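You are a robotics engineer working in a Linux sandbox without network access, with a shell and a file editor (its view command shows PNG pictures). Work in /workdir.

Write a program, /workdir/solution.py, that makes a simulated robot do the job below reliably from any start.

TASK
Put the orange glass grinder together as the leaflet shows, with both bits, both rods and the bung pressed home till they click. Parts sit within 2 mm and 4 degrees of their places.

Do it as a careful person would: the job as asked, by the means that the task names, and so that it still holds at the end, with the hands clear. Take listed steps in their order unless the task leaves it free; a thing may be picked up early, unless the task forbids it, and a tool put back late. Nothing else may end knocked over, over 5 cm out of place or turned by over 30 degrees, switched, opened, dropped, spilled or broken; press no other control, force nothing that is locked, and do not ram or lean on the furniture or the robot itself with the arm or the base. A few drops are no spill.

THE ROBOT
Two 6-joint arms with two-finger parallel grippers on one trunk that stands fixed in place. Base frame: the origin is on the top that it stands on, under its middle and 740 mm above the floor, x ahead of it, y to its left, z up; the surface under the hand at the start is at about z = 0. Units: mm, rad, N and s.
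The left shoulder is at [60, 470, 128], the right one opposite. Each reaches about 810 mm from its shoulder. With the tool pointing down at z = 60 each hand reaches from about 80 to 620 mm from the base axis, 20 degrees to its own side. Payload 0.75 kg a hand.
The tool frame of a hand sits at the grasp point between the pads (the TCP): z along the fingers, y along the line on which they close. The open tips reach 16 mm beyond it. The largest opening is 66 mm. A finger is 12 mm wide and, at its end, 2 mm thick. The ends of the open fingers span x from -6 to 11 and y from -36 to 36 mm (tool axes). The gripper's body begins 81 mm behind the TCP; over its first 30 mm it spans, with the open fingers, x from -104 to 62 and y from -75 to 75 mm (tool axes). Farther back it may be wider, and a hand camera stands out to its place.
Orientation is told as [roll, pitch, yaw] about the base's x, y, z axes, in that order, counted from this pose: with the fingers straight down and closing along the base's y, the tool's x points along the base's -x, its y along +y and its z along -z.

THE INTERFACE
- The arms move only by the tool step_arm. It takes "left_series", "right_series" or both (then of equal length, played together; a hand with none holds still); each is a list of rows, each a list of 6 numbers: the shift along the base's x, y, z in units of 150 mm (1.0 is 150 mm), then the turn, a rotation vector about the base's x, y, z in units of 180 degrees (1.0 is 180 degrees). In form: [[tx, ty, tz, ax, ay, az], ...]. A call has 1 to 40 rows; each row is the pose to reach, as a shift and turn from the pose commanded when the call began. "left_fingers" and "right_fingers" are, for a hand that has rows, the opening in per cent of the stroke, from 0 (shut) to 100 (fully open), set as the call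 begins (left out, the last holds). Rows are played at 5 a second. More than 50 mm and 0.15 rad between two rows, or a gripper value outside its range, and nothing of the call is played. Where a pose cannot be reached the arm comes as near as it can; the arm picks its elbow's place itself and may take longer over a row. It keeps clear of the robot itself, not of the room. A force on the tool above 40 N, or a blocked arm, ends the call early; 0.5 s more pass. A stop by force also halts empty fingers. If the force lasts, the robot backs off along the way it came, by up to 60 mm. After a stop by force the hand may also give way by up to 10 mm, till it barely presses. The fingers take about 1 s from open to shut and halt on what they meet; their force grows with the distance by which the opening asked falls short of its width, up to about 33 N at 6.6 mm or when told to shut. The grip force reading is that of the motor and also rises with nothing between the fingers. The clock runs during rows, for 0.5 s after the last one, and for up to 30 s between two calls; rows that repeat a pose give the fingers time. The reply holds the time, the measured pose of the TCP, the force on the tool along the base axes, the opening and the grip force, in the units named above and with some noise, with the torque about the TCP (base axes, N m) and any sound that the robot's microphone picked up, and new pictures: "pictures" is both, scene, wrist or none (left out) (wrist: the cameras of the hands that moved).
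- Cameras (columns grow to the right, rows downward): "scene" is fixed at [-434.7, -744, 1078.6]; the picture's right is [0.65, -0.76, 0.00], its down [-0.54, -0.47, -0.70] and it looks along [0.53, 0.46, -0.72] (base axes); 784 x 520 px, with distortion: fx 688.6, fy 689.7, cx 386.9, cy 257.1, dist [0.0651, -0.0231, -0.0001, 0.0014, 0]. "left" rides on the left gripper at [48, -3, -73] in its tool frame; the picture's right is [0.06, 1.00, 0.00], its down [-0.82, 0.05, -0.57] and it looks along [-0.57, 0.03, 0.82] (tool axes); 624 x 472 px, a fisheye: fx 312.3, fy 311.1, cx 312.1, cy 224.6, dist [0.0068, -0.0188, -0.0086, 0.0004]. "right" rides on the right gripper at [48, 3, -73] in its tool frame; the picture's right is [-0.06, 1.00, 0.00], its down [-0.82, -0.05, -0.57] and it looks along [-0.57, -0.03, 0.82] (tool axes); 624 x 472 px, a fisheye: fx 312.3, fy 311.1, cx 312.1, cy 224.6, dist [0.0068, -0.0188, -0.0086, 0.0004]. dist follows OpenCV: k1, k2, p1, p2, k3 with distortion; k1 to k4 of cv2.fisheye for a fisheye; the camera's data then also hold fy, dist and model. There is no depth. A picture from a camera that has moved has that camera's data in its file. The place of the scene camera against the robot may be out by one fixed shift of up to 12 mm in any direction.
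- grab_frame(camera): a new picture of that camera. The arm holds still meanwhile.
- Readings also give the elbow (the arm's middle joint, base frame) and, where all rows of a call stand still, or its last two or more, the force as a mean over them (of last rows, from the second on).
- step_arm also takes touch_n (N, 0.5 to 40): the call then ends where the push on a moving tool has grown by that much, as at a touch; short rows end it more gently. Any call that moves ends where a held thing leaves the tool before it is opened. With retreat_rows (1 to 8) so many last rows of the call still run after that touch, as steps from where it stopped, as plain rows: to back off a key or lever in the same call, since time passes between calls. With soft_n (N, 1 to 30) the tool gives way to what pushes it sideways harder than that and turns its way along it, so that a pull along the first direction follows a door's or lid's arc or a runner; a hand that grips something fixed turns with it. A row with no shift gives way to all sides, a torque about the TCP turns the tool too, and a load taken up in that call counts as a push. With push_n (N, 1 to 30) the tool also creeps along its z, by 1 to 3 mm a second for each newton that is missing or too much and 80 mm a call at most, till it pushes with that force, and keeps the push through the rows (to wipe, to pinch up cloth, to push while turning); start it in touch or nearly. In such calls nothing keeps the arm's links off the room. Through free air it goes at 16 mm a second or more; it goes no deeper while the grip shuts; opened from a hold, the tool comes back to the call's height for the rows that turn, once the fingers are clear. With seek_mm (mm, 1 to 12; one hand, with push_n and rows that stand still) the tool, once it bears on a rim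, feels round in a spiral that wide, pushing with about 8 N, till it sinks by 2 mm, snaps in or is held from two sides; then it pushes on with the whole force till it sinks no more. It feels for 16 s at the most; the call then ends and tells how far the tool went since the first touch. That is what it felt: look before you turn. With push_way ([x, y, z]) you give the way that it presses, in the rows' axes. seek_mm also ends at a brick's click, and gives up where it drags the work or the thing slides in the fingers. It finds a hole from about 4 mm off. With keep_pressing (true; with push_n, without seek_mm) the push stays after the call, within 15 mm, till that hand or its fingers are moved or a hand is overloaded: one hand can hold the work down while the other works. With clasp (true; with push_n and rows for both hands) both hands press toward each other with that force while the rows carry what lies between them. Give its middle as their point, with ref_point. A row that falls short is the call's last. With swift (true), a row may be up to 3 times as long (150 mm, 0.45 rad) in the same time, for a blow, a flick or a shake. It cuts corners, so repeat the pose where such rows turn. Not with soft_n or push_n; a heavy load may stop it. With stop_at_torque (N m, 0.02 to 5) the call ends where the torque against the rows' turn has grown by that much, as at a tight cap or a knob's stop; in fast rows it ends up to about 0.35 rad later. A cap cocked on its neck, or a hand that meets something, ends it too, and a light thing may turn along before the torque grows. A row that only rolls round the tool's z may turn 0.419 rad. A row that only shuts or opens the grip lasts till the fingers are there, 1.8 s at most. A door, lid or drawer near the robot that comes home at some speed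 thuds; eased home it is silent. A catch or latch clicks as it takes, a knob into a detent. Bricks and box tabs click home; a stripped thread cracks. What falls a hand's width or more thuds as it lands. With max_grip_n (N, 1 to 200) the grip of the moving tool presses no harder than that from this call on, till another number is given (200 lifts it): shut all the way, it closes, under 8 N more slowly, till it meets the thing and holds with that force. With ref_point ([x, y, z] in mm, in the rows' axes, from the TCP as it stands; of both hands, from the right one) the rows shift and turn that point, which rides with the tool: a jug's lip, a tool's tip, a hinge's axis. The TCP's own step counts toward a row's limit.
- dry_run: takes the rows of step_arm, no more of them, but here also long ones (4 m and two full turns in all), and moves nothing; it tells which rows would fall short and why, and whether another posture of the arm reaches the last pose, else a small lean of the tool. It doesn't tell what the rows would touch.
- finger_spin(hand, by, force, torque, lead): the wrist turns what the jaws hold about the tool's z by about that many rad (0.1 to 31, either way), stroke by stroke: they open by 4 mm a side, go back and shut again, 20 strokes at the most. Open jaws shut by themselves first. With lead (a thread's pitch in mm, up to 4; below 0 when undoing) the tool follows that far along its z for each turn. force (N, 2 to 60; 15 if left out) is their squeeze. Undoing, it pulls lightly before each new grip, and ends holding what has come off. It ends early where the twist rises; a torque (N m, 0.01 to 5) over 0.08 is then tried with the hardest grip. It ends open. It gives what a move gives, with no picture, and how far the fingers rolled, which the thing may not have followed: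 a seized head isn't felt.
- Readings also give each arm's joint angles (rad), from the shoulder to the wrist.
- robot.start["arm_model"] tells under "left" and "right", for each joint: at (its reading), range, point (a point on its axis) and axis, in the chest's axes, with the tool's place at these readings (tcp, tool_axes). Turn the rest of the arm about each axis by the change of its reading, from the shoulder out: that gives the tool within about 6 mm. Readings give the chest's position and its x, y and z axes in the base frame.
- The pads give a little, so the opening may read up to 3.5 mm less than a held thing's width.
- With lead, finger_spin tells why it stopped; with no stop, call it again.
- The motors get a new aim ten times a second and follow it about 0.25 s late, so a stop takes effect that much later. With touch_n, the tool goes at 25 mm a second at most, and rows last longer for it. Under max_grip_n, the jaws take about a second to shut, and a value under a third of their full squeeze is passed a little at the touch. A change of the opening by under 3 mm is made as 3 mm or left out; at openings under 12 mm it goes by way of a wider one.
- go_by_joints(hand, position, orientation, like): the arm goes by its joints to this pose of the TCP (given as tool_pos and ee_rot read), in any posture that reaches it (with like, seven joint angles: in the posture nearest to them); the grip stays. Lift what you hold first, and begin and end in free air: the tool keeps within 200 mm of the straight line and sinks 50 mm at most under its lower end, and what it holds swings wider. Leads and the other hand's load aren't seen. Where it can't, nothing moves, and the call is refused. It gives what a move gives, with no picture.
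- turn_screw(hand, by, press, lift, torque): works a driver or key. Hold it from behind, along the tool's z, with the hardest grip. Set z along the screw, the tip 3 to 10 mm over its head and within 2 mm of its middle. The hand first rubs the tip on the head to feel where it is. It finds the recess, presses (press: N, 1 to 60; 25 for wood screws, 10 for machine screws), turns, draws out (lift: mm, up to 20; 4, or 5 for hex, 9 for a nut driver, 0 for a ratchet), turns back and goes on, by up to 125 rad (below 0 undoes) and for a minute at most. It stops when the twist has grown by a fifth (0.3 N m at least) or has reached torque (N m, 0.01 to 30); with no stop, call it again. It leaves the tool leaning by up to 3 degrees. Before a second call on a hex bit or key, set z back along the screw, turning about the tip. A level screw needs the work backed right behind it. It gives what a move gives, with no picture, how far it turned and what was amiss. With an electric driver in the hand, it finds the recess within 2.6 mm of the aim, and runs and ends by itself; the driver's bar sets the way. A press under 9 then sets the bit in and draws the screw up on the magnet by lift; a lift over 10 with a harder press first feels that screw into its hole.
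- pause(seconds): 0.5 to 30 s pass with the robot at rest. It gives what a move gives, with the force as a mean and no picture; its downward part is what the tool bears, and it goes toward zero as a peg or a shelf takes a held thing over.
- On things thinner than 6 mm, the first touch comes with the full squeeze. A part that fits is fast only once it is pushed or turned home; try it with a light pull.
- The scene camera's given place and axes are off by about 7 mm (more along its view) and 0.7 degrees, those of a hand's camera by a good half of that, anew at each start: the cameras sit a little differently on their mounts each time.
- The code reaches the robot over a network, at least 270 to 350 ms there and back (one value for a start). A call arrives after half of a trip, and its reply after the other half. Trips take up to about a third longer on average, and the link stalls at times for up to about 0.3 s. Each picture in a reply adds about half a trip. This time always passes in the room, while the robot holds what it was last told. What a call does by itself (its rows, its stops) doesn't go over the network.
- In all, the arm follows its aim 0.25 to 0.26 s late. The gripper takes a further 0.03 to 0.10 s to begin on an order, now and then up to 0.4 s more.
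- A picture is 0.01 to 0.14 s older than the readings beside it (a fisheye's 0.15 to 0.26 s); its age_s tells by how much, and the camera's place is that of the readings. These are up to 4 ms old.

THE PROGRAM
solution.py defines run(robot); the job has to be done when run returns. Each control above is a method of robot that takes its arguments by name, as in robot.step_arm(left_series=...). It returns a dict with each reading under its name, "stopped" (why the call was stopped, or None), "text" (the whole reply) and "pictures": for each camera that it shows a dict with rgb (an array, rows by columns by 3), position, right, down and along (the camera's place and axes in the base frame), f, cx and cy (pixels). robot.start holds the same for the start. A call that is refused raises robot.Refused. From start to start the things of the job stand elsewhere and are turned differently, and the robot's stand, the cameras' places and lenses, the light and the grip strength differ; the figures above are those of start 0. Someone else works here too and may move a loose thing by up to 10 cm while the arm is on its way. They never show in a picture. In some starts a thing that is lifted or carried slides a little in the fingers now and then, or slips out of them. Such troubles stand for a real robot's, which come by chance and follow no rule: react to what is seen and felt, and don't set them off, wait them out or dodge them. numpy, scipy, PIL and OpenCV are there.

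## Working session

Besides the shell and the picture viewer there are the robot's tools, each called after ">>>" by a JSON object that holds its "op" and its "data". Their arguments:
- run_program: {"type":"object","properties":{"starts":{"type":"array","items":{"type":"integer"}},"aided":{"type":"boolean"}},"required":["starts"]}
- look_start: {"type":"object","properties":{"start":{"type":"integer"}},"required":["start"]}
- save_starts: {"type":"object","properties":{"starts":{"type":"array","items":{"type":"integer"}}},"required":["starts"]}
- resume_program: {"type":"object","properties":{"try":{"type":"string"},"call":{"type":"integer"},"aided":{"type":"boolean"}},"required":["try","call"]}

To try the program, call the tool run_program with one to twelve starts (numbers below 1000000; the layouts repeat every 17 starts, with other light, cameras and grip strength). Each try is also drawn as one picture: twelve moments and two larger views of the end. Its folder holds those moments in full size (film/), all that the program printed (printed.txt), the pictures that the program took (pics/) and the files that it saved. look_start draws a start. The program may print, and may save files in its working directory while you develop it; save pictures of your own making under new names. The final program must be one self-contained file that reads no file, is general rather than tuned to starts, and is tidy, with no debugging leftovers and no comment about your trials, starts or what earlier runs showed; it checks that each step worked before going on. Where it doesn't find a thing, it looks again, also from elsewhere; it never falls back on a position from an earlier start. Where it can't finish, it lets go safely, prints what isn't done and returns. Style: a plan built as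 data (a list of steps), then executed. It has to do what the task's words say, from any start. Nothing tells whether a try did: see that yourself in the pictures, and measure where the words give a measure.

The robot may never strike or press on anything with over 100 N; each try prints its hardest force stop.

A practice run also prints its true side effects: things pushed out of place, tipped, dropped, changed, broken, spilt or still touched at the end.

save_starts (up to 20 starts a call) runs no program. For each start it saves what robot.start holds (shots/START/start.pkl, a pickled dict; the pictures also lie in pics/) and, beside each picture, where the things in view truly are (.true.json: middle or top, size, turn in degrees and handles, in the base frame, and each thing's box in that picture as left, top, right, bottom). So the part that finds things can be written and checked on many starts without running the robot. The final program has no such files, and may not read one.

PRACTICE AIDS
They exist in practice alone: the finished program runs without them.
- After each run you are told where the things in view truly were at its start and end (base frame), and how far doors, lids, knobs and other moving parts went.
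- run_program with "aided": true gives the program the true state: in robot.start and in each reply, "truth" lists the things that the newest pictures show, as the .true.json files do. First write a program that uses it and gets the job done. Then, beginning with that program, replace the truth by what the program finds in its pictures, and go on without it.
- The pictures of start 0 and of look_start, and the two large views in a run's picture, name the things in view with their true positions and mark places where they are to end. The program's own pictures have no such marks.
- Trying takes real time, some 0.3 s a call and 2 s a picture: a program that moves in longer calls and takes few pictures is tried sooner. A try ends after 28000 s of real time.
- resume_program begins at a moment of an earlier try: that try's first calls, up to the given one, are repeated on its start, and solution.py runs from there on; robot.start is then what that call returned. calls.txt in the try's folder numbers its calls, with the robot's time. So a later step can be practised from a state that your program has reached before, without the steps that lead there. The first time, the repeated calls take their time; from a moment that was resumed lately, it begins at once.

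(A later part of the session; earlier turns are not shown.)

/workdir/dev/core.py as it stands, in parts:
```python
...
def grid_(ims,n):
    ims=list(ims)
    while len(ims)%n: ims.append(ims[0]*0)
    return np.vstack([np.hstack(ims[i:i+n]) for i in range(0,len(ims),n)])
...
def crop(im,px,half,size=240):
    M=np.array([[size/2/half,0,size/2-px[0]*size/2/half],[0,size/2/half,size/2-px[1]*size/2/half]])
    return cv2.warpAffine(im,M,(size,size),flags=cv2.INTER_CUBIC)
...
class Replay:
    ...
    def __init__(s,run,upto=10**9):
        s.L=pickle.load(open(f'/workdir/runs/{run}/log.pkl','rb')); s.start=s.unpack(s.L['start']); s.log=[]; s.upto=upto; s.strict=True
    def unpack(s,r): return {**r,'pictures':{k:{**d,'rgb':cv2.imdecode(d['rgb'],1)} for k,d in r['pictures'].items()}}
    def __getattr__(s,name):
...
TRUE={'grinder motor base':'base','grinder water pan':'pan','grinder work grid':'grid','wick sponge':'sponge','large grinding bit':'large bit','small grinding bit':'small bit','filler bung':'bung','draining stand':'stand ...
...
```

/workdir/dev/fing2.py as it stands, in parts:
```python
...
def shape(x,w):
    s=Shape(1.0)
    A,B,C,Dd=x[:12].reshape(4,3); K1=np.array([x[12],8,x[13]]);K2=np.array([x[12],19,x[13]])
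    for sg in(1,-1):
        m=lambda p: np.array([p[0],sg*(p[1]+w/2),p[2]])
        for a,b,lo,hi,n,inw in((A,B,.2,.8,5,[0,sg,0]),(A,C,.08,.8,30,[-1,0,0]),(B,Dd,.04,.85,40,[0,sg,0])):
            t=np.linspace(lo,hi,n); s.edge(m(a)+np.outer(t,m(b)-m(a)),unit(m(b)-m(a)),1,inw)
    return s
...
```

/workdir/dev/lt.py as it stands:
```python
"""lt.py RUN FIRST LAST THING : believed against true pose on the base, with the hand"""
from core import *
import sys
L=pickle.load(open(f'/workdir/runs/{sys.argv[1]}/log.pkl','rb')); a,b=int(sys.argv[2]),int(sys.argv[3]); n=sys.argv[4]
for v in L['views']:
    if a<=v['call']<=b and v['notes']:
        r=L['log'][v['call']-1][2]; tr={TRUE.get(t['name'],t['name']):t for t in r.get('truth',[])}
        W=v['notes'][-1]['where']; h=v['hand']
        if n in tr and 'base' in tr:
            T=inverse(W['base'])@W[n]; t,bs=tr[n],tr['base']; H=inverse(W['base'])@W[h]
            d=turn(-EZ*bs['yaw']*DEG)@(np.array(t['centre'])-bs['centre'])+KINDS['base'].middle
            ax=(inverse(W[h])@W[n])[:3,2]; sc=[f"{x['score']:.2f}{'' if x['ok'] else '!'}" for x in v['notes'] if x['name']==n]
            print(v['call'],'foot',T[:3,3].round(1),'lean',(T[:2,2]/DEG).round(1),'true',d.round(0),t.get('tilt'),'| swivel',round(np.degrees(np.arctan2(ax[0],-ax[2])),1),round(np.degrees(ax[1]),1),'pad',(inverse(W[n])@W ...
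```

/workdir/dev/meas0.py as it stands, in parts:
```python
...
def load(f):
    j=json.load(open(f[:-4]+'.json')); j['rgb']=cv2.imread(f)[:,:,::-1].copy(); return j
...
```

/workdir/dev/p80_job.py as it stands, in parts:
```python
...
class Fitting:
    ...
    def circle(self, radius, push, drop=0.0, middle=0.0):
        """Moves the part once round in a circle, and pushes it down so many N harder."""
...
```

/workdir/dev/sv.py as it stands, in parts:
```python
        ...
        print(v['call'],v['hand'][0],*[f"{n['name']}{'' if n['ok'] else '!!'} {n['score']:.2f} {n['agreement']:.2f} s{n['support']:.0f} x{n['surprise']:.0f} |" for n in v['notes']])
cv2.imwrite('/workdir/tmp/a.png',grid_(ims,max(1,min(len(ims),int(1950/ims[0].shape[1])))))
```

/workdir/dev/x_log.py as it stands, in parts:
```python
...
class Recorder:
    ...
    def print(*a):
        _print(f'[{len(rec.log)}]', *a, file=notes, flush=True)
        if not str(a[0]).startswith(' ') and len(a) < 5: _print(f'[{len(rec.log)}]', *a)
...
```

```bash
cd /workdir/dev; export OMP_NUM_THREADS=1; grep -h middle ../runs/030_start*/notes.txt; cat > cl.py <<'E'
"""cl.py RUN FIRST LAST [THING]: calls with readings"""
from core import *
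import sys
L=pickle.load(open(f'/workdir/runs/{sys.argv[1]}/log.pkl','rb')); a,b=int(sys.argv[2]),int(sys.argv[3])
for i,(n,k,r) in enumerate(L['log'],1):
    if a<=i<=b:
        if n=='grab_frame':
            tr={TRUE.get(t['name'],t['name']):t for t in r.get('truth',[])}
            print(i,'look',*[f"{m} {tr[m]['centre']} {tr[m]['yaw']}/{tr[m]['tilt']}" for m in sys.argv[4:] if m in tr]); continue
        h=k.get('hand') or ('left' if 'left_series' in k else 'right'); s=np.array(k.get(h+'_series',[[0]*6]))
        print(i,n[:4],h[0],len(s),(s[-1,:3]*150).round(1),'f',k.get(h+'_fingers'),'pos',r[h+'_tool_pos'],'F',r[h+'_force'],'w',r[h+'_grip_width'],r['stopped'] or '',re.findall('heard:.*',r['text']))
E
python cl.py 030_start2 215 244 grid pan; python cl.py 030_start1 211 240 grid pan; python - <<'E'
import pickle
L=pickle.load(open('/workdir/runs/030_start1/log.pkl','rb'))
print([(i,r['stopped']) for i,(n,k,r) in enumerate(L['log'],1) if r.get('stopped')])
E
```

```text
[232]    middle [ 0.52  0.53 18.84]
[237]    middle [ 0.93  0.45 18.76]
[242]    middle [ 0.19  0.76 18.74]
[247]    middle [ 0.21  1.15 18.66]
[218]    middle [ 1.19  0.85 13.8 ]
[223]    middle [ 1.2   0.84 13.69]
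[228]    middle [ 1.61  0.86 13.7 ]
[233]    middle [ 1.14  0.91 13.67]
[222]    middle [ 1.23  0.3  14.43]
[227]    middle [ 1.21  0.29 14.33]
[232]    middle [ 1.2   0.29 14.25]
[237]    middle [ 1.2   0.28 14.23]
[239]    middle [ 0.94  0.4  15.52]
[244]    middle [ 0.64  0.68 15.5 ]
[249]    middle [ 0.38  0.66 15.5 ]
[254]    middle [ 0.48  0.75 15.49]
[241]    middle [ 1.68  0.34 18.05]
[246]    middle [ 0.43  0.38 18.1 ]
215 look grid [179.0, -37.0, 102.0] -92.0/0 pan [178.0, -37.0, 85.0] -92.0/0
216 step l 11 [-0.1  2.1 -7.7] f None pos [138.2, -73.1, 115.5] F [0.6, -5.6, 30.4] w 20.7  []
217 look grid [179.0, -37.0, 102.0] -92.0/0 pan [178.0, -37.0, 85.0] -92.0/0
218 go_b l 1 [0 0 0] f None pos [138.3, -73.0, 115.7] F [0.1, 1.4, -0.5] w 20.7  []
219 step l 5 [0. 0. 0.] f 43.93939393939394 pos [137.9, -73.2, 116.2] F [-0.5, 1.5, -2.0] w 28.6  []
220 step l 3 [-0.1  0.2  3. ] f None pos [137.8, -72.3, 116.2] F [-1.3, 2.8, -3.1] w 28.6  []
221 step l 6 [0. 0. 0.] f 0.0 pos [137.7, -72.1, 116.8] F [-1.3, 4.3, -1.0] w 20.7  []
222 look grid [178.0, -37.0, 103.0] -91.0/0 pan [179.0, -37.0, 85.0] -91.0/0
223 step l 2 [ 0.8 -0.3  0.1] f None pos [137.8, -72.3, 117.6] F [-0.4, 4.0, 0.0] w 20.7  []
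224 step l 2 [ 0.7 -0.2  0.1] f None pos [138.1, -72.4, 117.8] F [0.3, -1.2, 0.2] w 20.7  []
225 step l 2 [ 0.5 -0.1  0.1] f None pos [139.4, -73.5, 121.0] F [-2.0, 9.6, -3.1] w 20.7  []
226 step l 2 [-0.4  0.6 -0.2] f None pos [139.5, -73.5, 121.4] F [-1.1, 3.4, -1.6] w 20.7  []
227 look grid [180.0, -38.0, 106.0] -91.0/1 pan [179.0, -38.0, 85.0] -91.0/0
228 step l 2 [ 0.8 -0.3  0.1] f None pos [139.5, -73.6, 121.7] F [-0.6, 7.1, -2.2] w 20.5  []
229 step l 2 [ 0.8 -0.2  0.1] f None pos [139.7, -73.6, 121.7] F [0.3, -3.5, 1.4] w 20.5  []
230 step l 2 [ 0.7 -0.2  0.1] f None pos [140.1, -73.7, 121.7] F [-1.4, 0.8, -0.6] w 20.5  []
231 step l 2 [ 0.4 -0.2  0.1] f None pos [140.1, -73.7, 121.7] F [-1.5, 0.3, 0.2] w 20.5  []
232 look grid [180.0, -38.0, 106.0] -91.0/2 pan [180.0, -38.0, 85.0] -91.0/0
233 step l 2 [ 0.8 -0.3  0.1] f None pos [140.4, -73.9, 121.7] F [-0.2, -4.2, 1.7] w 20.5  []
234 step l 2 [ 0.6 -0.2  0.1] f None pos [140.3, -73.9, 121.6] F [0.0, -2.8, 0.5] w 20.5  []
235 step l 2 [ 0.6 -0.2  0.1] f None pos [140.3, -73.9, 121.4] F [-0.6, -4.6, 2.5] w 20.5  []
236 step l 2 [ 0.7 -0.2  0.1] f None pos [140.4, -73.9, 121.3] F [-0.8, -3.1, 1.4] w 20.5  []
237 look grid [180.0, -38.0, 106.0] -90.0/2 pan [179.0, -38.0, 85.0] -90.0/0
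238 step l 2 [ 0.8 -0.3  0.1] f None pos [140.6, -74.1, 121.1] F [-1.9, -5.0, 3.5] w 20.5  []
239 step l 2 [ 0.6 -0.1  0.1] f None pos [140.7, -74.1, 120.9] F [-2.0, -4.5, 3.3] w 20.5  []
240 step l 2 [ 0.6 -0.1  0.1] f None pos [140.8, -74.1, 120.9] F [-3.0, 1.8, -1.8] w 20.5  []
241 step l 2 [ 0.5 -0.1  0.1] f None pos [140.9, -74.1, 121.0] F [-1.9, 1.6, -0.7] w 20.5  []
242 step l 6 [0. 0. 0.] f 56.060606060606055 pos [145.7, -74.4, 121.4] F [-1.1, 0.5, 0.9] w 36.5  []
243 step l 10 [ 0.9  4.4 60.8] f None pos [147.4, -73.3, 166.9] F [0.1, -1.7, -5.3] w 36.5  []
244 look grid [180.0, -38.0, 103.0] -89.0/0 pan [179.0, -37.0, 85.0] -89.0/0
211 look grid [238.0, -34.0, 102.0] -156.0/0 pan [238.0, -34.0, 85.0] -156.0/0
212 step r 11 [-0.5 -1.5 -9.1] f None pos [190.4, -13.4, 113.1] F [2.2, 4.6, 26.5] w 20.7  []
213 look grid [238.0, -34.0, 102.0] -156.0/0 pan [238.0, -34.0, 85.0] -156.0/0
214 go_b r 1 [0 0 0] f None pos [190.2, -13.5, 113.4] F [-0.8, -2.6, -2.3] w 20.7  []
215 step r 5 [0. 0. 0.] f 43.93939393939394 pos [190.4, -13.2, 113.6] F [1.5, 3.2, 0.8] w 28.6  []
216 step r 3 [-0.  -0.1  4.4] f None pos [190.1, -14.7, 114.6] F [-2.1, -4.1, -3.8] w 28.6  []
217 step r 6 [0. 0. 0.] f 0.0 pos [190.4, -14.9, 115.2] F [0.2, -0.3, 0.1] w 20.7  []
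218 look grid [238.0, -34.0, 103.0] -156.0/0 pan [238.0, -34.0, 85.0] -156.0/0
219 step r 2 [-0.7 -0.4 -0. ] f None pos [190.2, -15.6, 116.1] F [-1.1, -3.4, -0.2] w 20.7  []
220 step r 2 [-0.6  0.1 -0. ] f None pos [190.2, -15.4, 116.4] F [0.2, -1.5, 0.0] w 20.7  []
221 step r 2 [-0.6 -0.  -0. ] f None pos [190.0, -15.2, 116.6] F [0.2, -0.7, -0.2] w 20.7  []
222 step r 2 [-0.4 -0.2 -0. ] f None pos [189.2, -15.1, 118.3] F [-1.3, -9.2, -4.7] w 20.7  []
223 look grid [238.0, -34.0, 105.0] -155.0/1 pan [238.0, -34.0, 85.0] -156.0/0
224 step r 2 [-0.7 -0.4 -0. ] f None pos [188.9, -14.8, 118.8] F [-0.6, -4.2, -2.1] w 20.7  []
225 step r 2 [-0.5 -0.7 -0. ] f None pos [188.8, -14.5, 119.0] F [1.1, 3.0, 0.2] w 20.7  []
226 step r 2 [-0.4 -0.9 -0. ] f None pos [188.2, -15.5, 118.4] F [0.8, 4.3, -0.8] w 20.7  []
227 step r 2 [ 0.  -0.1 -0. ] f None pos [187.7, -16.0, 118.0] F [3.5, 8.7, 1.9] w 20.7  []
228 look grid [237.0, -35.0, 105.0] -155.0/1 pan [237.0, -34.0, 85.0] -155.0/0
229 step r 2 [1.  0.5 0. ] f None pos [187.8, -16.2, 117.9] F [0.1, -3.2, -5.1] w 20.7  []
230 step r 2 [0.9 0.7 0. ] f None pos [188.0, -16.3, 118.2] F [1.1, -0.6, -1.9] w 20.7  []
231 step r 2 [0.7 0.7 0. ] f None pos [187.9, -15.0, 118.3] F [0.1, 1.5, 0.5] w 20.7  []
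232 step r 2 [ 0.9 -0.3  0. ] f None pos [188.3, -14.9, 118.4] F [-1.7, -3.1, -1.9] w 20.7  []
233 look grid [237.0, -34.0, 105.0] -155.0/1 pan [237.0, -34.0, 85.0] -155.0/0
234 step r 2 [ 0.9 -0.1  0. ] f None pos [188.8, -14.3, 118.6] F [0.1, 4.6, 0.7] w 20.7  []
235 step r 2 [ 0.5 -0.6 -0. ] f None pos [188.9, -14.4, 118.6] F [0.1, 4.2, 0.8] w 20.7  []
236 step r 2 [ 0.4 -0.5 -0. ] f None pos [189.8, -14.7, 118.7] F [-1.3, -2.5, -3.5] w 20.7  []
237 step r 2 [-0.3 -0.3 -0. ] f None pos [189.9, -14.7, 118.8] F [-1.2, -1.3, -2.8] w 20.7  []
238 step r 6 [0. 0. 0.] f 56.060606060606055 pos [190.9, -14.9, 119.3] F [-1.4, -1.6, -1.5] w 36.7  []
239 step r 10 [-0.3 -1.2 58.6] f None pos [191.6, -13.5, 165.0] F [-0.3, -0.2, -4.6] w 36.7  []
240 look grid [238.0, -34.0, 103.0] -155.0/0 pan [238.0, -34.0, 85.0] -155.0/0
[(653, 'stopped in row 8 (left hand): the force on the tool passed its limit at 40 N (the readings are from after the stop); the commanded pose is now the measured one')]
```

```bash
cd /workdir/dev; export OMP_NUM_THREADS=1; python lt.py 030_start2 264 350 sponge;  python sv.py 030_start2 273 304 1.6 c >/dev/null; cp ../tmp/a.png ../tmp/b.png;  python sv.py 030_start1 266 303 1.6 c > /dev/null; python - <<'E'
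import cv2,numpy as np
a,b=[cv2.imread(f'/workdir/tmp/{n}.png') for n in 'ab']
def cut(im):
    out=[]
    for r in range(im.shape[0]//528):
        for c in range(3): out.append(im[r*528+130:r*528+430,c*640+160:c*640+480])
    return out
ims=cut(a)[:9]+cut(b)[:9]
cv2.imwrite('/workdir/tmp/a.png',np.vstack([np.hstack(ims[i:i+6]) for i in range(0,18,6)]))
E
```

```text
265 foot [123.5  92.8  58. ] lean [-0.1  0.2] true [124.  92.  84.] 0 | swivel -7.7 0.0 pad [-0.  -0.8 34.4] hx [1.  0.1] 0.49
267 foot [ -2.7  20.8 133.7] lean [ 0.1 -0.1] true [ -2.  21. 159.] 0 | swivel -7.7 0.1 pad [-0.  -0.6 34.2] hx [-0. -1.] 0.60
269 foot [ -0.8  23.9 133.2] lean [-0.2 -0.1] true [ -0.  24. 158.] 0 | swivel -7.7 0.1 pad [-0.  -0.6 34.1] hx [ 0. -1.] 0.59
271 foot [  0.   24.2 122.2] lean [ 0.  -0.3] true [  1.  24. 147.] 1 | swivel -7.6 0.1 pad [-0.  -0.5 34.1] hx [ 0. -1.] 0.53
273 foot [ -0.9  23.3 108.9] lean [0.1 0.1] true [ -0.  23. 134.] 0 | swivel -7.6 0.1 pad [-0.  -0.5 34.1] hx [ 0. -1.] 0.49
276 foot [ -0.8  23.3 102.3] lean [-0.2  0.2] true [ -0.  23. 127.] 0 | swivel -7.6 0.2 pad [-0.  -0.5 34. ] hx [ 0. -1.] 0.53
282 foot [-0.5 24.7 97.9] lean [ 0.7 -7.4] true [  1.  23. 116.] 0 | swivel 0.1 -0.3 pad [-0.2  1.6 27.1] hx [ 0. -1.] 0.47
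284 foot [-1.  24.9 97.8] lean [ 0.9 -7.5] true [ -0.  23. 116.] 0 | swivel 0.2 -0.5 pad [-0.2  1.6 27.1] hx [ 0. -1.] 0.50
286 foot [ -0.5  21.8 119.8] lean [0.2 0.2] true [ -0.  22. 144.] 0 | swivel -7.4 0.1 pad [-0.1 -0.2 33.7] hx [ 0. -1.] 0.49
288 foot [ -1.7  24.3 120.9] lean [ 0.5 -0.4] true [ -1.  24. 145.] 1 | swivel -7.5 0.2 pad [-0.1 -0.3 33.8] hx [ 0. -1.] 0.51
290 foot [ -1.   24.  106.9] lean [-0.1 -0.3] true [ -0.  24. 132.] 0 | swivel -7.5 0.2 pad [-0.  -0.3 33.8] hx [ 0. -1.] 0.49
294 foot [ -1.2  22.8 102.3] lean [ 0.  -0.2] true [ -0.  23. 127.] 0 | swivel -7.5 0.2 pad [-0.  -0.3 33.8] hx [ 0. -1.] 0.51
302 foot [ 0.1 23.2 96.3] lean [ 0.2 -2.6] true [  1.  23. 118.] 0 | swivel -4.9 -0.1 pad [-0.1  1.  30.4] hx [ 0. -1.] 0.53
304 foot [ 0.3 23.3 96.1] lean [ 0.2 -2.7] true [  1.  23. 117.] 0 | swivel -4.9 -0.1 pad [-0.2  1.  30.4] hx [ 0. -1.] 0.52
306 foot [  1.4  21.1 125.2] lean [-0.2 -0.1] true [  2.  21. 150.] 0 | swivel -7.5 0.2 pad [-0.1 -0.4 33.9] hx [ 0. -1.] 0.54
308 foot [ -2.7  23.2 121.9] lean [ 1.1 -0.2] true [ -1.  23. 146.] 1 | swivel -7.5 0.2 pad [-0.  -0.4 33.9] hx [ 0. -1.] 0.52
310 foot [ -0.1  22.7 107.2] lean [ 0.  -0.2] true [  1.  23. 132.] 0 | swivel -7.5 0.2 pad [-0.  -0.4 33.9] hx [ 0. -1.] 0.51
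312 foot [  0.5  22.5 104.1] lean [-0.  -0.2] true [  1.  22. 129.] 0 | swivel -7.5 0.2 pad [-0.  -0.4 33.9] hx [ 0. -1.] 0.54
321 foot [-0.1 22.3 97.2] lean [ 0.6 -1.2] true [  1.  23. 120.] 0 | swivel -6.5 -0.2 pad [-0.1  0.7 31.7] hx [ 0. -1.] 0.57
323 foot [-0.1 22.7 96.8] lean [ 0.7 -1.6] true [  1.  23. 119.] 0 | swivel -6.0 -0.3 pad [-0.2  0.8 31.4] hx [ 0. -1.] 0.55
329 foot [ -2.5  24.6 134.5] lean [ 0.8 -1. ] true [ -1.  24. 158.] 2 | swivel -6.5 -0.2 pad [-0.1  0.7 32.4] hx [-0.  1.] 0.61
330 foot [ -2.5  24.6 133.8] lean [ 0.9 -1.3] true [ -1.  24. 157.] 2 | swivel -6.8 -0.1 pad [-0.1  0.5 32.7] hx [-0.  1.] 0.61
332 foot [  0.5  24.  121.7] lean [-0.  -0.4] true [  2.  23. 145.] 1 | swivel -6.9 0.0 pad [-0.   0.4 33.1] hx [-0.  1.] 0.59
334 foot [  0.6  23.5 109.6] lean [ 0.1 -0.2] true [  2.  23. 133.] 0 | swivel -7.0 0.0 pad [-0.   0.3 33.1] hx [-0.  1.] 0.50
337 foot [  0.7  23.4 103. ] lean [ 0.2 -0.2] true [  2.  23. 126.] 0 | swivel -7.0 0.1 pad [-0.   0.2 33.3] hx [-0.  1.] 0.54
342 foot [ 1.  23.4 94.1] lean [ 0. -1.] true [  2.  23. 118.] 0 | swivel -7.8 0.1 pad [ 0.   0.2 33.4] hx [-0.  1.] 0.58
349 foot [ 0.5 22.7 76.9] lean [ 0.4 -0.9] true [  2.  22. 101.] 0 | swivel -7.8 0.0 pad [ 0.   0.1 33.4] hx [-0.  1.] 0.55
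```

View /workdir/tmp/a.png

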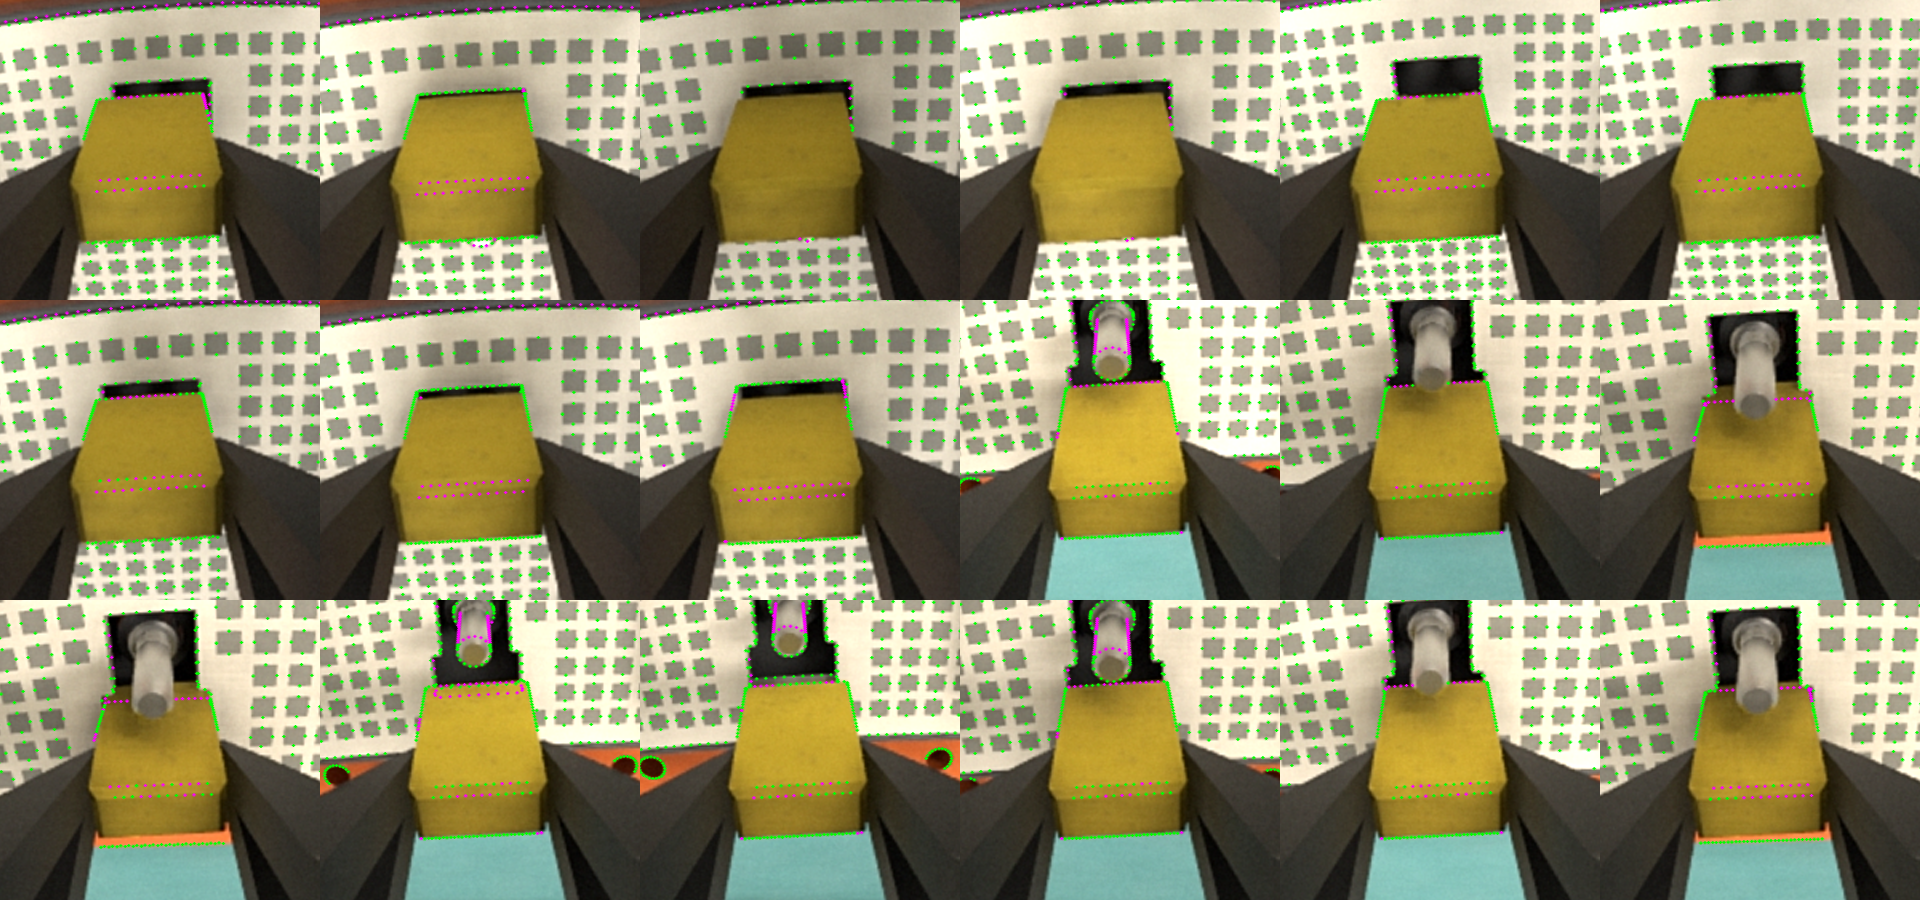

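```bash
cd /workdir/dev; export OMP_NUM_THREADS=1; cat > zm.py <<'E'
"""zm.py THING HALF RUN:CALL... : enlarged crops round a thing with the fitted edge points"""
from core import *
import sys
name,half=sys.argv[1],float(sys.argv[2]); ims=[]; cache={}
for a in sys.argv[3:]:
    run,c=a.split(':'); c=int(c)
    if run not in cache: cache={run:pickle.load(open(f'/workdir/runs/{run}/log.pkl','rb'))}
    L=cache[run]; v=[v for v in L['views'] if v['call']==c][0]; n=[n for n in v['notes'] if n['name']==name][-1]
    im=cv2.convertScaleAbs(cv2.imdecode(L['log'][c-1][2]['pictures'][v['hand']]['rgb'],1)[:,:,::-1],alpha=1.5)
    mid=(n['px'].min(0)+n['px'].max(0))/2; S=620; k=S/2/half; im=crop(im,mid,half,S)
    for p,m in zip(n['px'],n['merit']):
        q=(p-mid)*k+S/2; cv2.circle(im,(int(q[0]*8),int(q[1]*8)),12,(0,255,0) if m>.3 else (255,0,255),-1,cv2.LINE_AA,3)
    cv2.putText(im,a,(5,22),0,.6,(255,255,255),2); ims.append(im)
cv2.imwrite('/workdir/tmp/a.png',grid_(ims,3))
E
python - <<'E'
import pickle
for r in ('030_start1','030_start2'):
    L=pickle.load(open(f'/workdir/runs/{r}/log.pkl','rb'))
    print([(v['call'],round(n['score'],2)) for v in L['views'] for n in v['notes'] if n['name']=='sponge' and 235<v['call']<275])
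E
python zm.py sponge 62 030_start1:248 030_start1:290 030_start1:336 030_start2:251 030_start2:265 030_start2:273
```

```text
[(242, np.float64(0.6)), (244, np.float64(0.63)), (246, np.float64(0.57)), (248, np.float64(0.58)), (255, np.float64(0.59)), (259, np.float64(0.67)), (261, np.float64(0.55)), (262, np.float64(0.55)), (264, np.float64(0.56)), (266, np.float64(0.5))]
[(247, np.float64(0.55)), (249, np.float64(0.53)), (251, np.float64(0.51)), (253, np.float64(0.49)), (260, np.float64(0.56)), (265, np.float64(0.49)), (267, np.float64(0.6)), (269, np.float64(0.59)), (271, np.float64(0.53)), (273, np.float64(0.49))]
```

View /workdir/tmp/a.png

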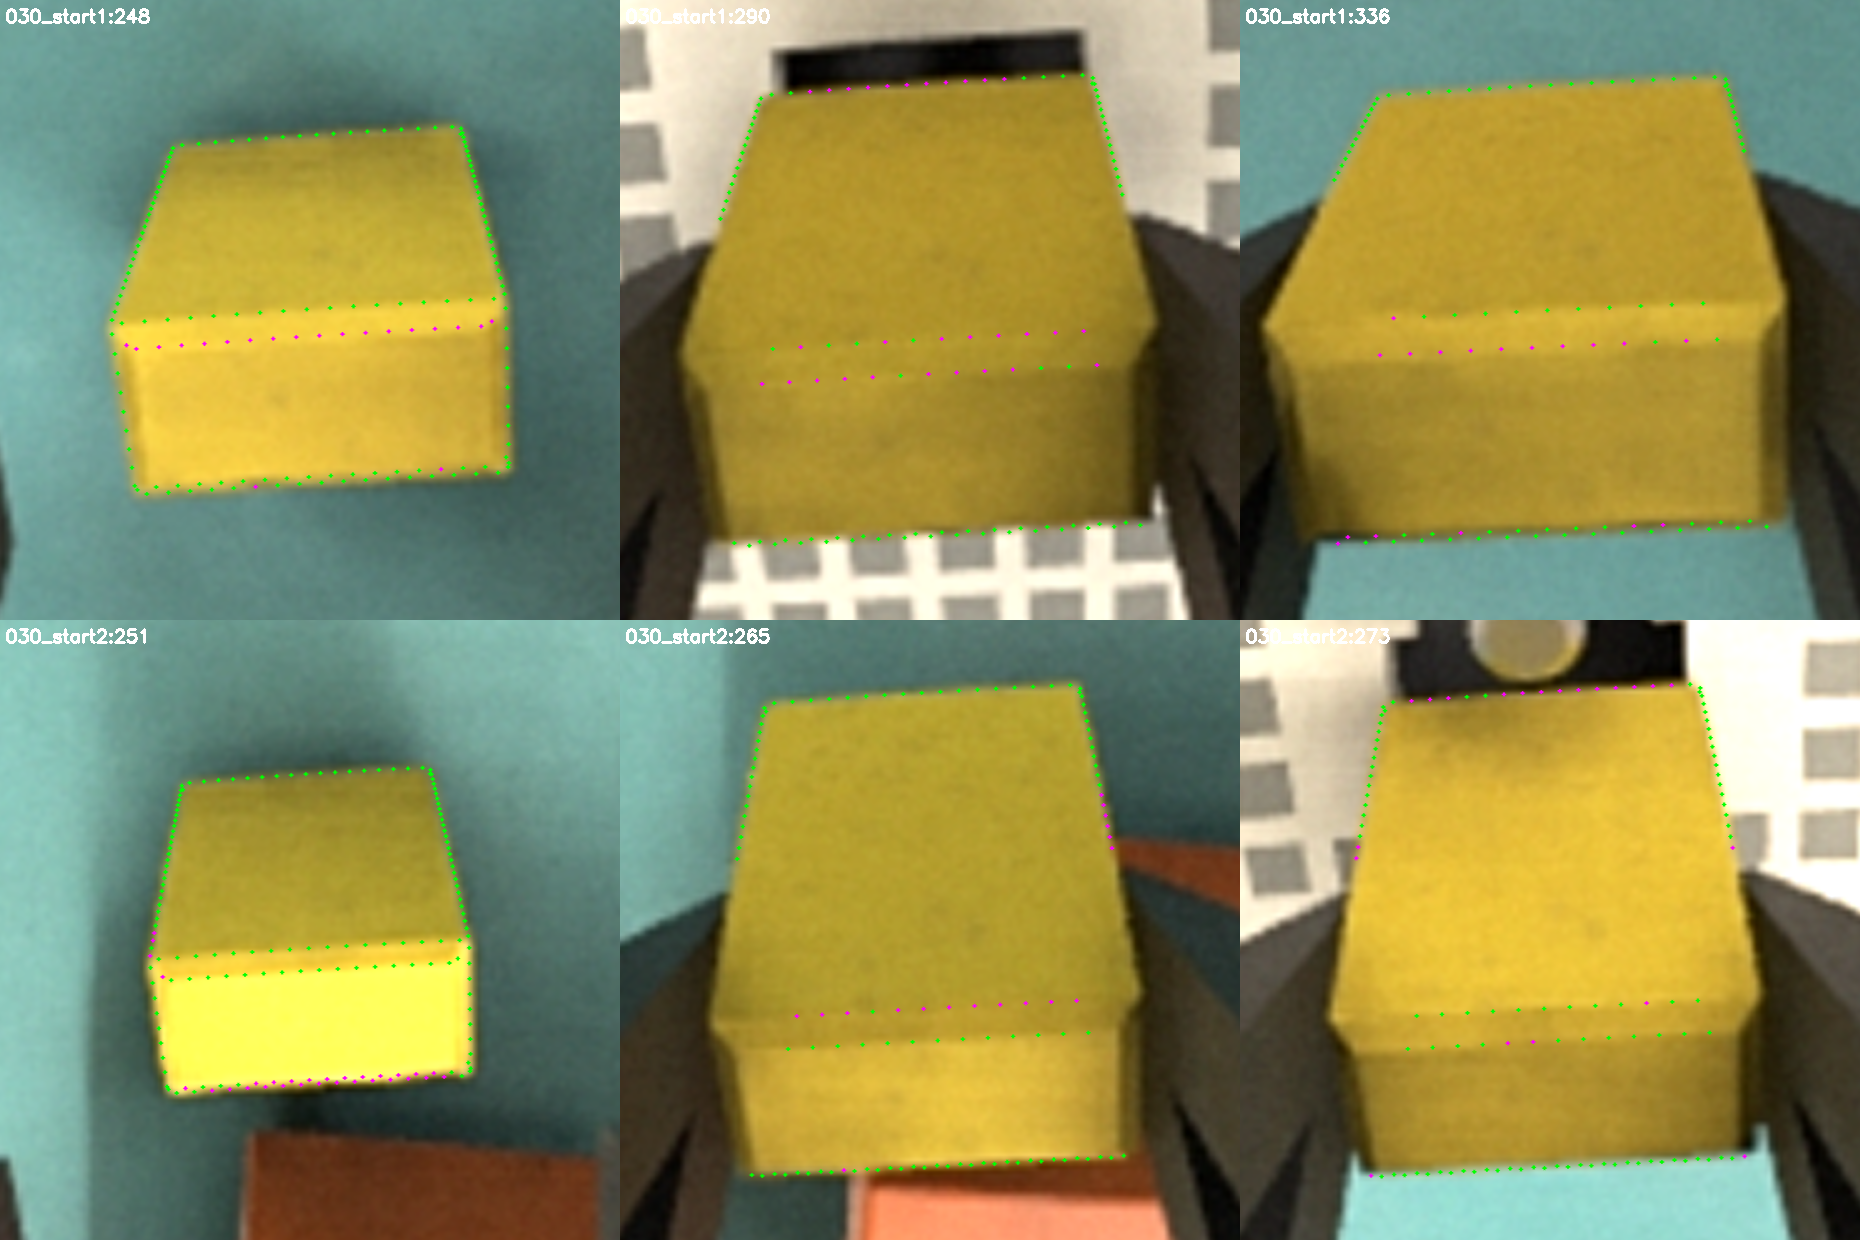

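```bash
cd /workdir/dev; cat t_hand.py; cat t_seat.py; python cl.py 030_start1 640 660 "small bit"; sed -n 1,400p ../runs/030_start1/notes.txt | awk -F'[][]' '$2>560 && $2<680' | grep -v only
```

```text
"""t_hand.py : does follow() recover a turn of the held thing in the fingers?"""
from core import *
import sys,time,collections
def setup(run_,v,p,W,angle,slide=0):
    rig=RIGS[run_]; h=v['hand']; b=Belief(rig.arms.values()); name=v['held']
    b.P*=1e-4
    b.place(h+' camera',inverse(W[h])@W[h+' camera'],h,spread(*[.03]*6))
    A=b.where(h)@inverse(W[h])
    for n in KINDS:
        if n in W and n!=name: b.place(n,A@W[n],None,spread(*[.1]*6))
    H=inverse(W[h])@W[name]
    b.place(name,PAD@frame((0,0,slide),turn(EY*angle*DEG))@inverse(PAD)@H,h,spread(.1,.1,.1,.3,.3,.3))
    view=View(b,h,p); view.up=W[h+' camera'][2,:3]
    return b,view,H
RIGS={}
res=collections.defaultdict(list); t0=time.time()
for run_ in sys.argv[1:]:
    RIGS[run_]=Rig(Replay(run_)); done={}
    def pick(v):
        if v['held'] in ('first rod','second rod','bung','small bit','large bit'):
            done.setdefault(v['held'],[]); done[v['held']]+=[v['call']]*(v['call'] not in done[v['held']])
            return done[v['held']].index(v['call'])==5
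    for v,p,W in logged_views(run_,pick):
        name=v['held']
        for angle in (0,-5,5,-9,9,-14,14):
            b,view,H=setup(run_,v,p,W,0)
            view.follow(name,0.01); scores=dict(getattr(b,'scores',{})); H=b.where(name,v['hand'])
            b,view,_=setup(run_,v,p,W,angle); b.scores=scores
            ok=view.follow(name,0.01)
            res[name.split()[-1] if 'rod' in name else name,abs(angle)].append(round(angle_between(b.where(name,v['hand'])[:3,2],H[:3,2])/DEG) if ok else -1)
for k in sorted(res): print(k,res[k])
print(time.time()-t0)
"""t_seat.py : scores of parts fitted at their seats, when they are there and when not yet"""
from core import *
import sys,collections
res=collections.defaultdict(list)
for run_ in sys.argv[1:]:
    rig=Rig(Replay(run_)); L=pickle.load(open(f'/workdir/runs/{run_}/log.pkl','rb'))
    for v,p,W in logged_views(run_,lambda v:v['held'] is None and v['call']>150 and v['notes']):
        h=v['hand']; C=inverse(W[h+' camera'])
        if 'base' not in W or not any(n['ok'] and n['name'] in('grid','base') for n in v['notes']): continue
        for st in PLAN[2:]:
            if st.part not in W: continue
            seat=W[st.onto]@frame(st.seat); T=C@seat; there=np.linalg.norm((seat-W[st.part])[:3,3])
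            if np.linalg.norm(T[:3,3])>230 or 3<there<50: continue
            others=[(KINDS[n].shape,C@W[n]) for n in KINDS if n in W and n!=st.part]
            if Patch(p,KINDS[st.part].shape,T,others).rate()[2]<0.5: continue
            view=type('V',(),dict(picture=p,up=W[h+' camera'][2,:3]))
            s=Sight(view,KINDS[st.part].shape,T,spread(1.2,1.2,1.2,1.5,1.5,1.5),others,st.onto)
            res[st.part.replace('first ','').replace('second ',''),there<3].append(s.score)
for k in sorted(res): print(k,len(res[k]),np.percentile(res[k],[0,5,25,50,75,95,100]).round(2))
640 look small bit [246.0, -52.0, 131.0] 46.0/1
641 step l 11 [ -0.4   1.4 -11.5] f None pos [211.2, -150.9, 108.3] F [-0.5, 4.1, -0.7] w 8.8  []
642 look small bit [246.0, -52.0, 131.0] 46.0/1
643 step l 11 [ -0.4   1.7 -10.5] f None pos [211.0, -150.7, 108.0] F [0.3, -0.6, 7.5] w 8.8  []
644 look small bit [246.0, -52.0, 131.0] 46.0/1
645 step l 11 [ -0.5   1.8 -10.6] f None pos [210.6, -150.2, 106.8] F [0.7, -9.1, 16.8] w 8.8  ['heard: snap']
646 look small bit [246.0, -52.0, 131.0] 46.0/1
647 step l 11 [ -0.5   2.  -11.5] f None pos [210.5, -150.1, 106.7] F [-1.6, 4.1, 16.6] w 8.8  []
648 look small bit [246.0, -52.0, 131.0] 46.0/1
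649 step l 11 [ -0.5   2.2 -10.3] f None pos [210.4, -150.1, 106.6] F [-1.7, 3.5, 19.6] w 8.8  []
650 look small bit [246.0, -52.0, 131.0] 46.0/1
651 step l 11 [ -0.6   2.4 -10.3] f None pos [210.4, -150.1, 106.5] F [-2.9, 15.4, 19.9] w 8.8  []
652 look small bit [246.0, -52.0, 131.0] 46.0/1
653 step l 11 [ -0.6   2.5 -10.2] f None pos [210.7, -150.0, 106.6] F [-1.7, 11.4, -4.7] w 8.8 stopped in row 8 (left hand): the force on the tool passed its limit at 40 N (the readings are from after the stop); the commanded pose is now the measured one []
654 look small bit [246.0, -52.0, 131.0] 46.0/1
655 go_b l 1 [0 0 0] f None pos [210.7, -150.0, 106.6] F [0.6, -7.8, 0.6] w 8.8  []
656 step l 6 [0. 0. 0.] f 37.878787878787875 pos [210.9, -149.9, 106.9] F [1.0, -4.4, 0.7] w 24.8  []
657 step l 12 [-0.8  4.9 77.6] f None pos [210.2, -147.2, 167.6] F [0.8, 1.3, -5.5] w 24.8  []
658 look small bit [246.0, -52.0, 131.0] 46.0/1
659 step l 18 [141.3 342.3 -38.9] f 100.0 pos [351.5, 195.3, 155.1] F [5.5, -8.4, 1.9] w 65.6  []
660 look small bit [246.0, -52.0, 131.0] 46.0/1
[564]    upright [-8.   8.1 13.   0. ] [1.3 7.3 8.8]
[566]    circle 3 1 [0.7 4.1 4.1] [-1.3 -4.9  7.5]  
[568]    felt [1.1 1.4 4. ] [ 2.1  0.4 15.3]
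[570]    seen [1.1 1.9 4.2] CLICK
[572]    circle 1.3 4 [1.2 2.1 4.1] [1.6 2.8 5.9] CLICK 
[574]    circle 1.3 4 [1.2 2.  4.1] [ 0.7  3.6 10.3] CLICK 
[576]    circle 1.3 4 [1.2 2.  3.8] [ 0.7  3.  14.4] CLICK 
[578]    circle 1.3 4 [1.2 2.  3.5] [ 1.3  3.  16.5] CLICK 
[580]    circle 1.3 4 [1.1 1.8 2.1] [-2.  -3.5 14.1] CLICK 
[582]    circle 1.3 4 [1.  1.2 1. ] [ 0.3  1.3 21.3] CLICK 
[584]    circle 1.3 4 [1.1 1.1 0.5] [ 2.1  4.4 23.5] CLICK 
[586]    circle 1.3 4 [1.  1.4 0.7] [-0.1  0.4 26. ] CLICK 
[590]    after True [0.81 2.6  0.23]
[592]    after True [0.8  2.22 0.98]
[595] first rod left -0.15 tilt -30 at [ 0.  0. 33.] False
[601]    close left [27.75  0.63  0.14  0.27]
[610]    grasp [ 0.23 -0.6   0.79]
[620]    close first rod [28.34  2.23 -1.17  0.19]
[631]    rim 14 [ 0.68 -0.77  1.05]
[638]    felt [1.  1.6 1. ] [-0.2 -5.9 12.1]
[640]    seen [0.1 1.8 2.6] 
[642]    circle 1.3 4 [0.6 1.9 3. ] [-0.5  4.1 -0.7]  
[644]    circle 1.3 4 [0.6 1.6 2.4] [ 0.3 -0.6  7.5]  
[646]    circle 1.3 4 [0.5 0.5 1.1] [ 0.7 -9.1 16.8] CLICK 
[648]    circle 1.3 4 [0.3 0.4 0.4] [-1.6  4.1 16.6] CLICK 
[650]    circle 1.3 4 [0.3 0.4 0.4] [-1.7  3.5 19.6] CLICK 
[652]    circle 1.3 4 [0.2 0.4 0.1] [-2.9 15.4 19.9] CLICK 
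[654]    circle 1.3 4 [0.2 0.4 0.2] [-1.7 11.4 -4.7] CLICK stopped in row 8 (left hand): the force on the tool passed its limit at 40 N (the readings are from after the stop); the commanded pose is now the measured one
[658]    after True [0.41 0.63 0.68]
[660] second rod left -0.2 tilt -22 at [ 0.  0. 33.] False
[666]    close left [20.99  0.89 -1.89  0.31]
```

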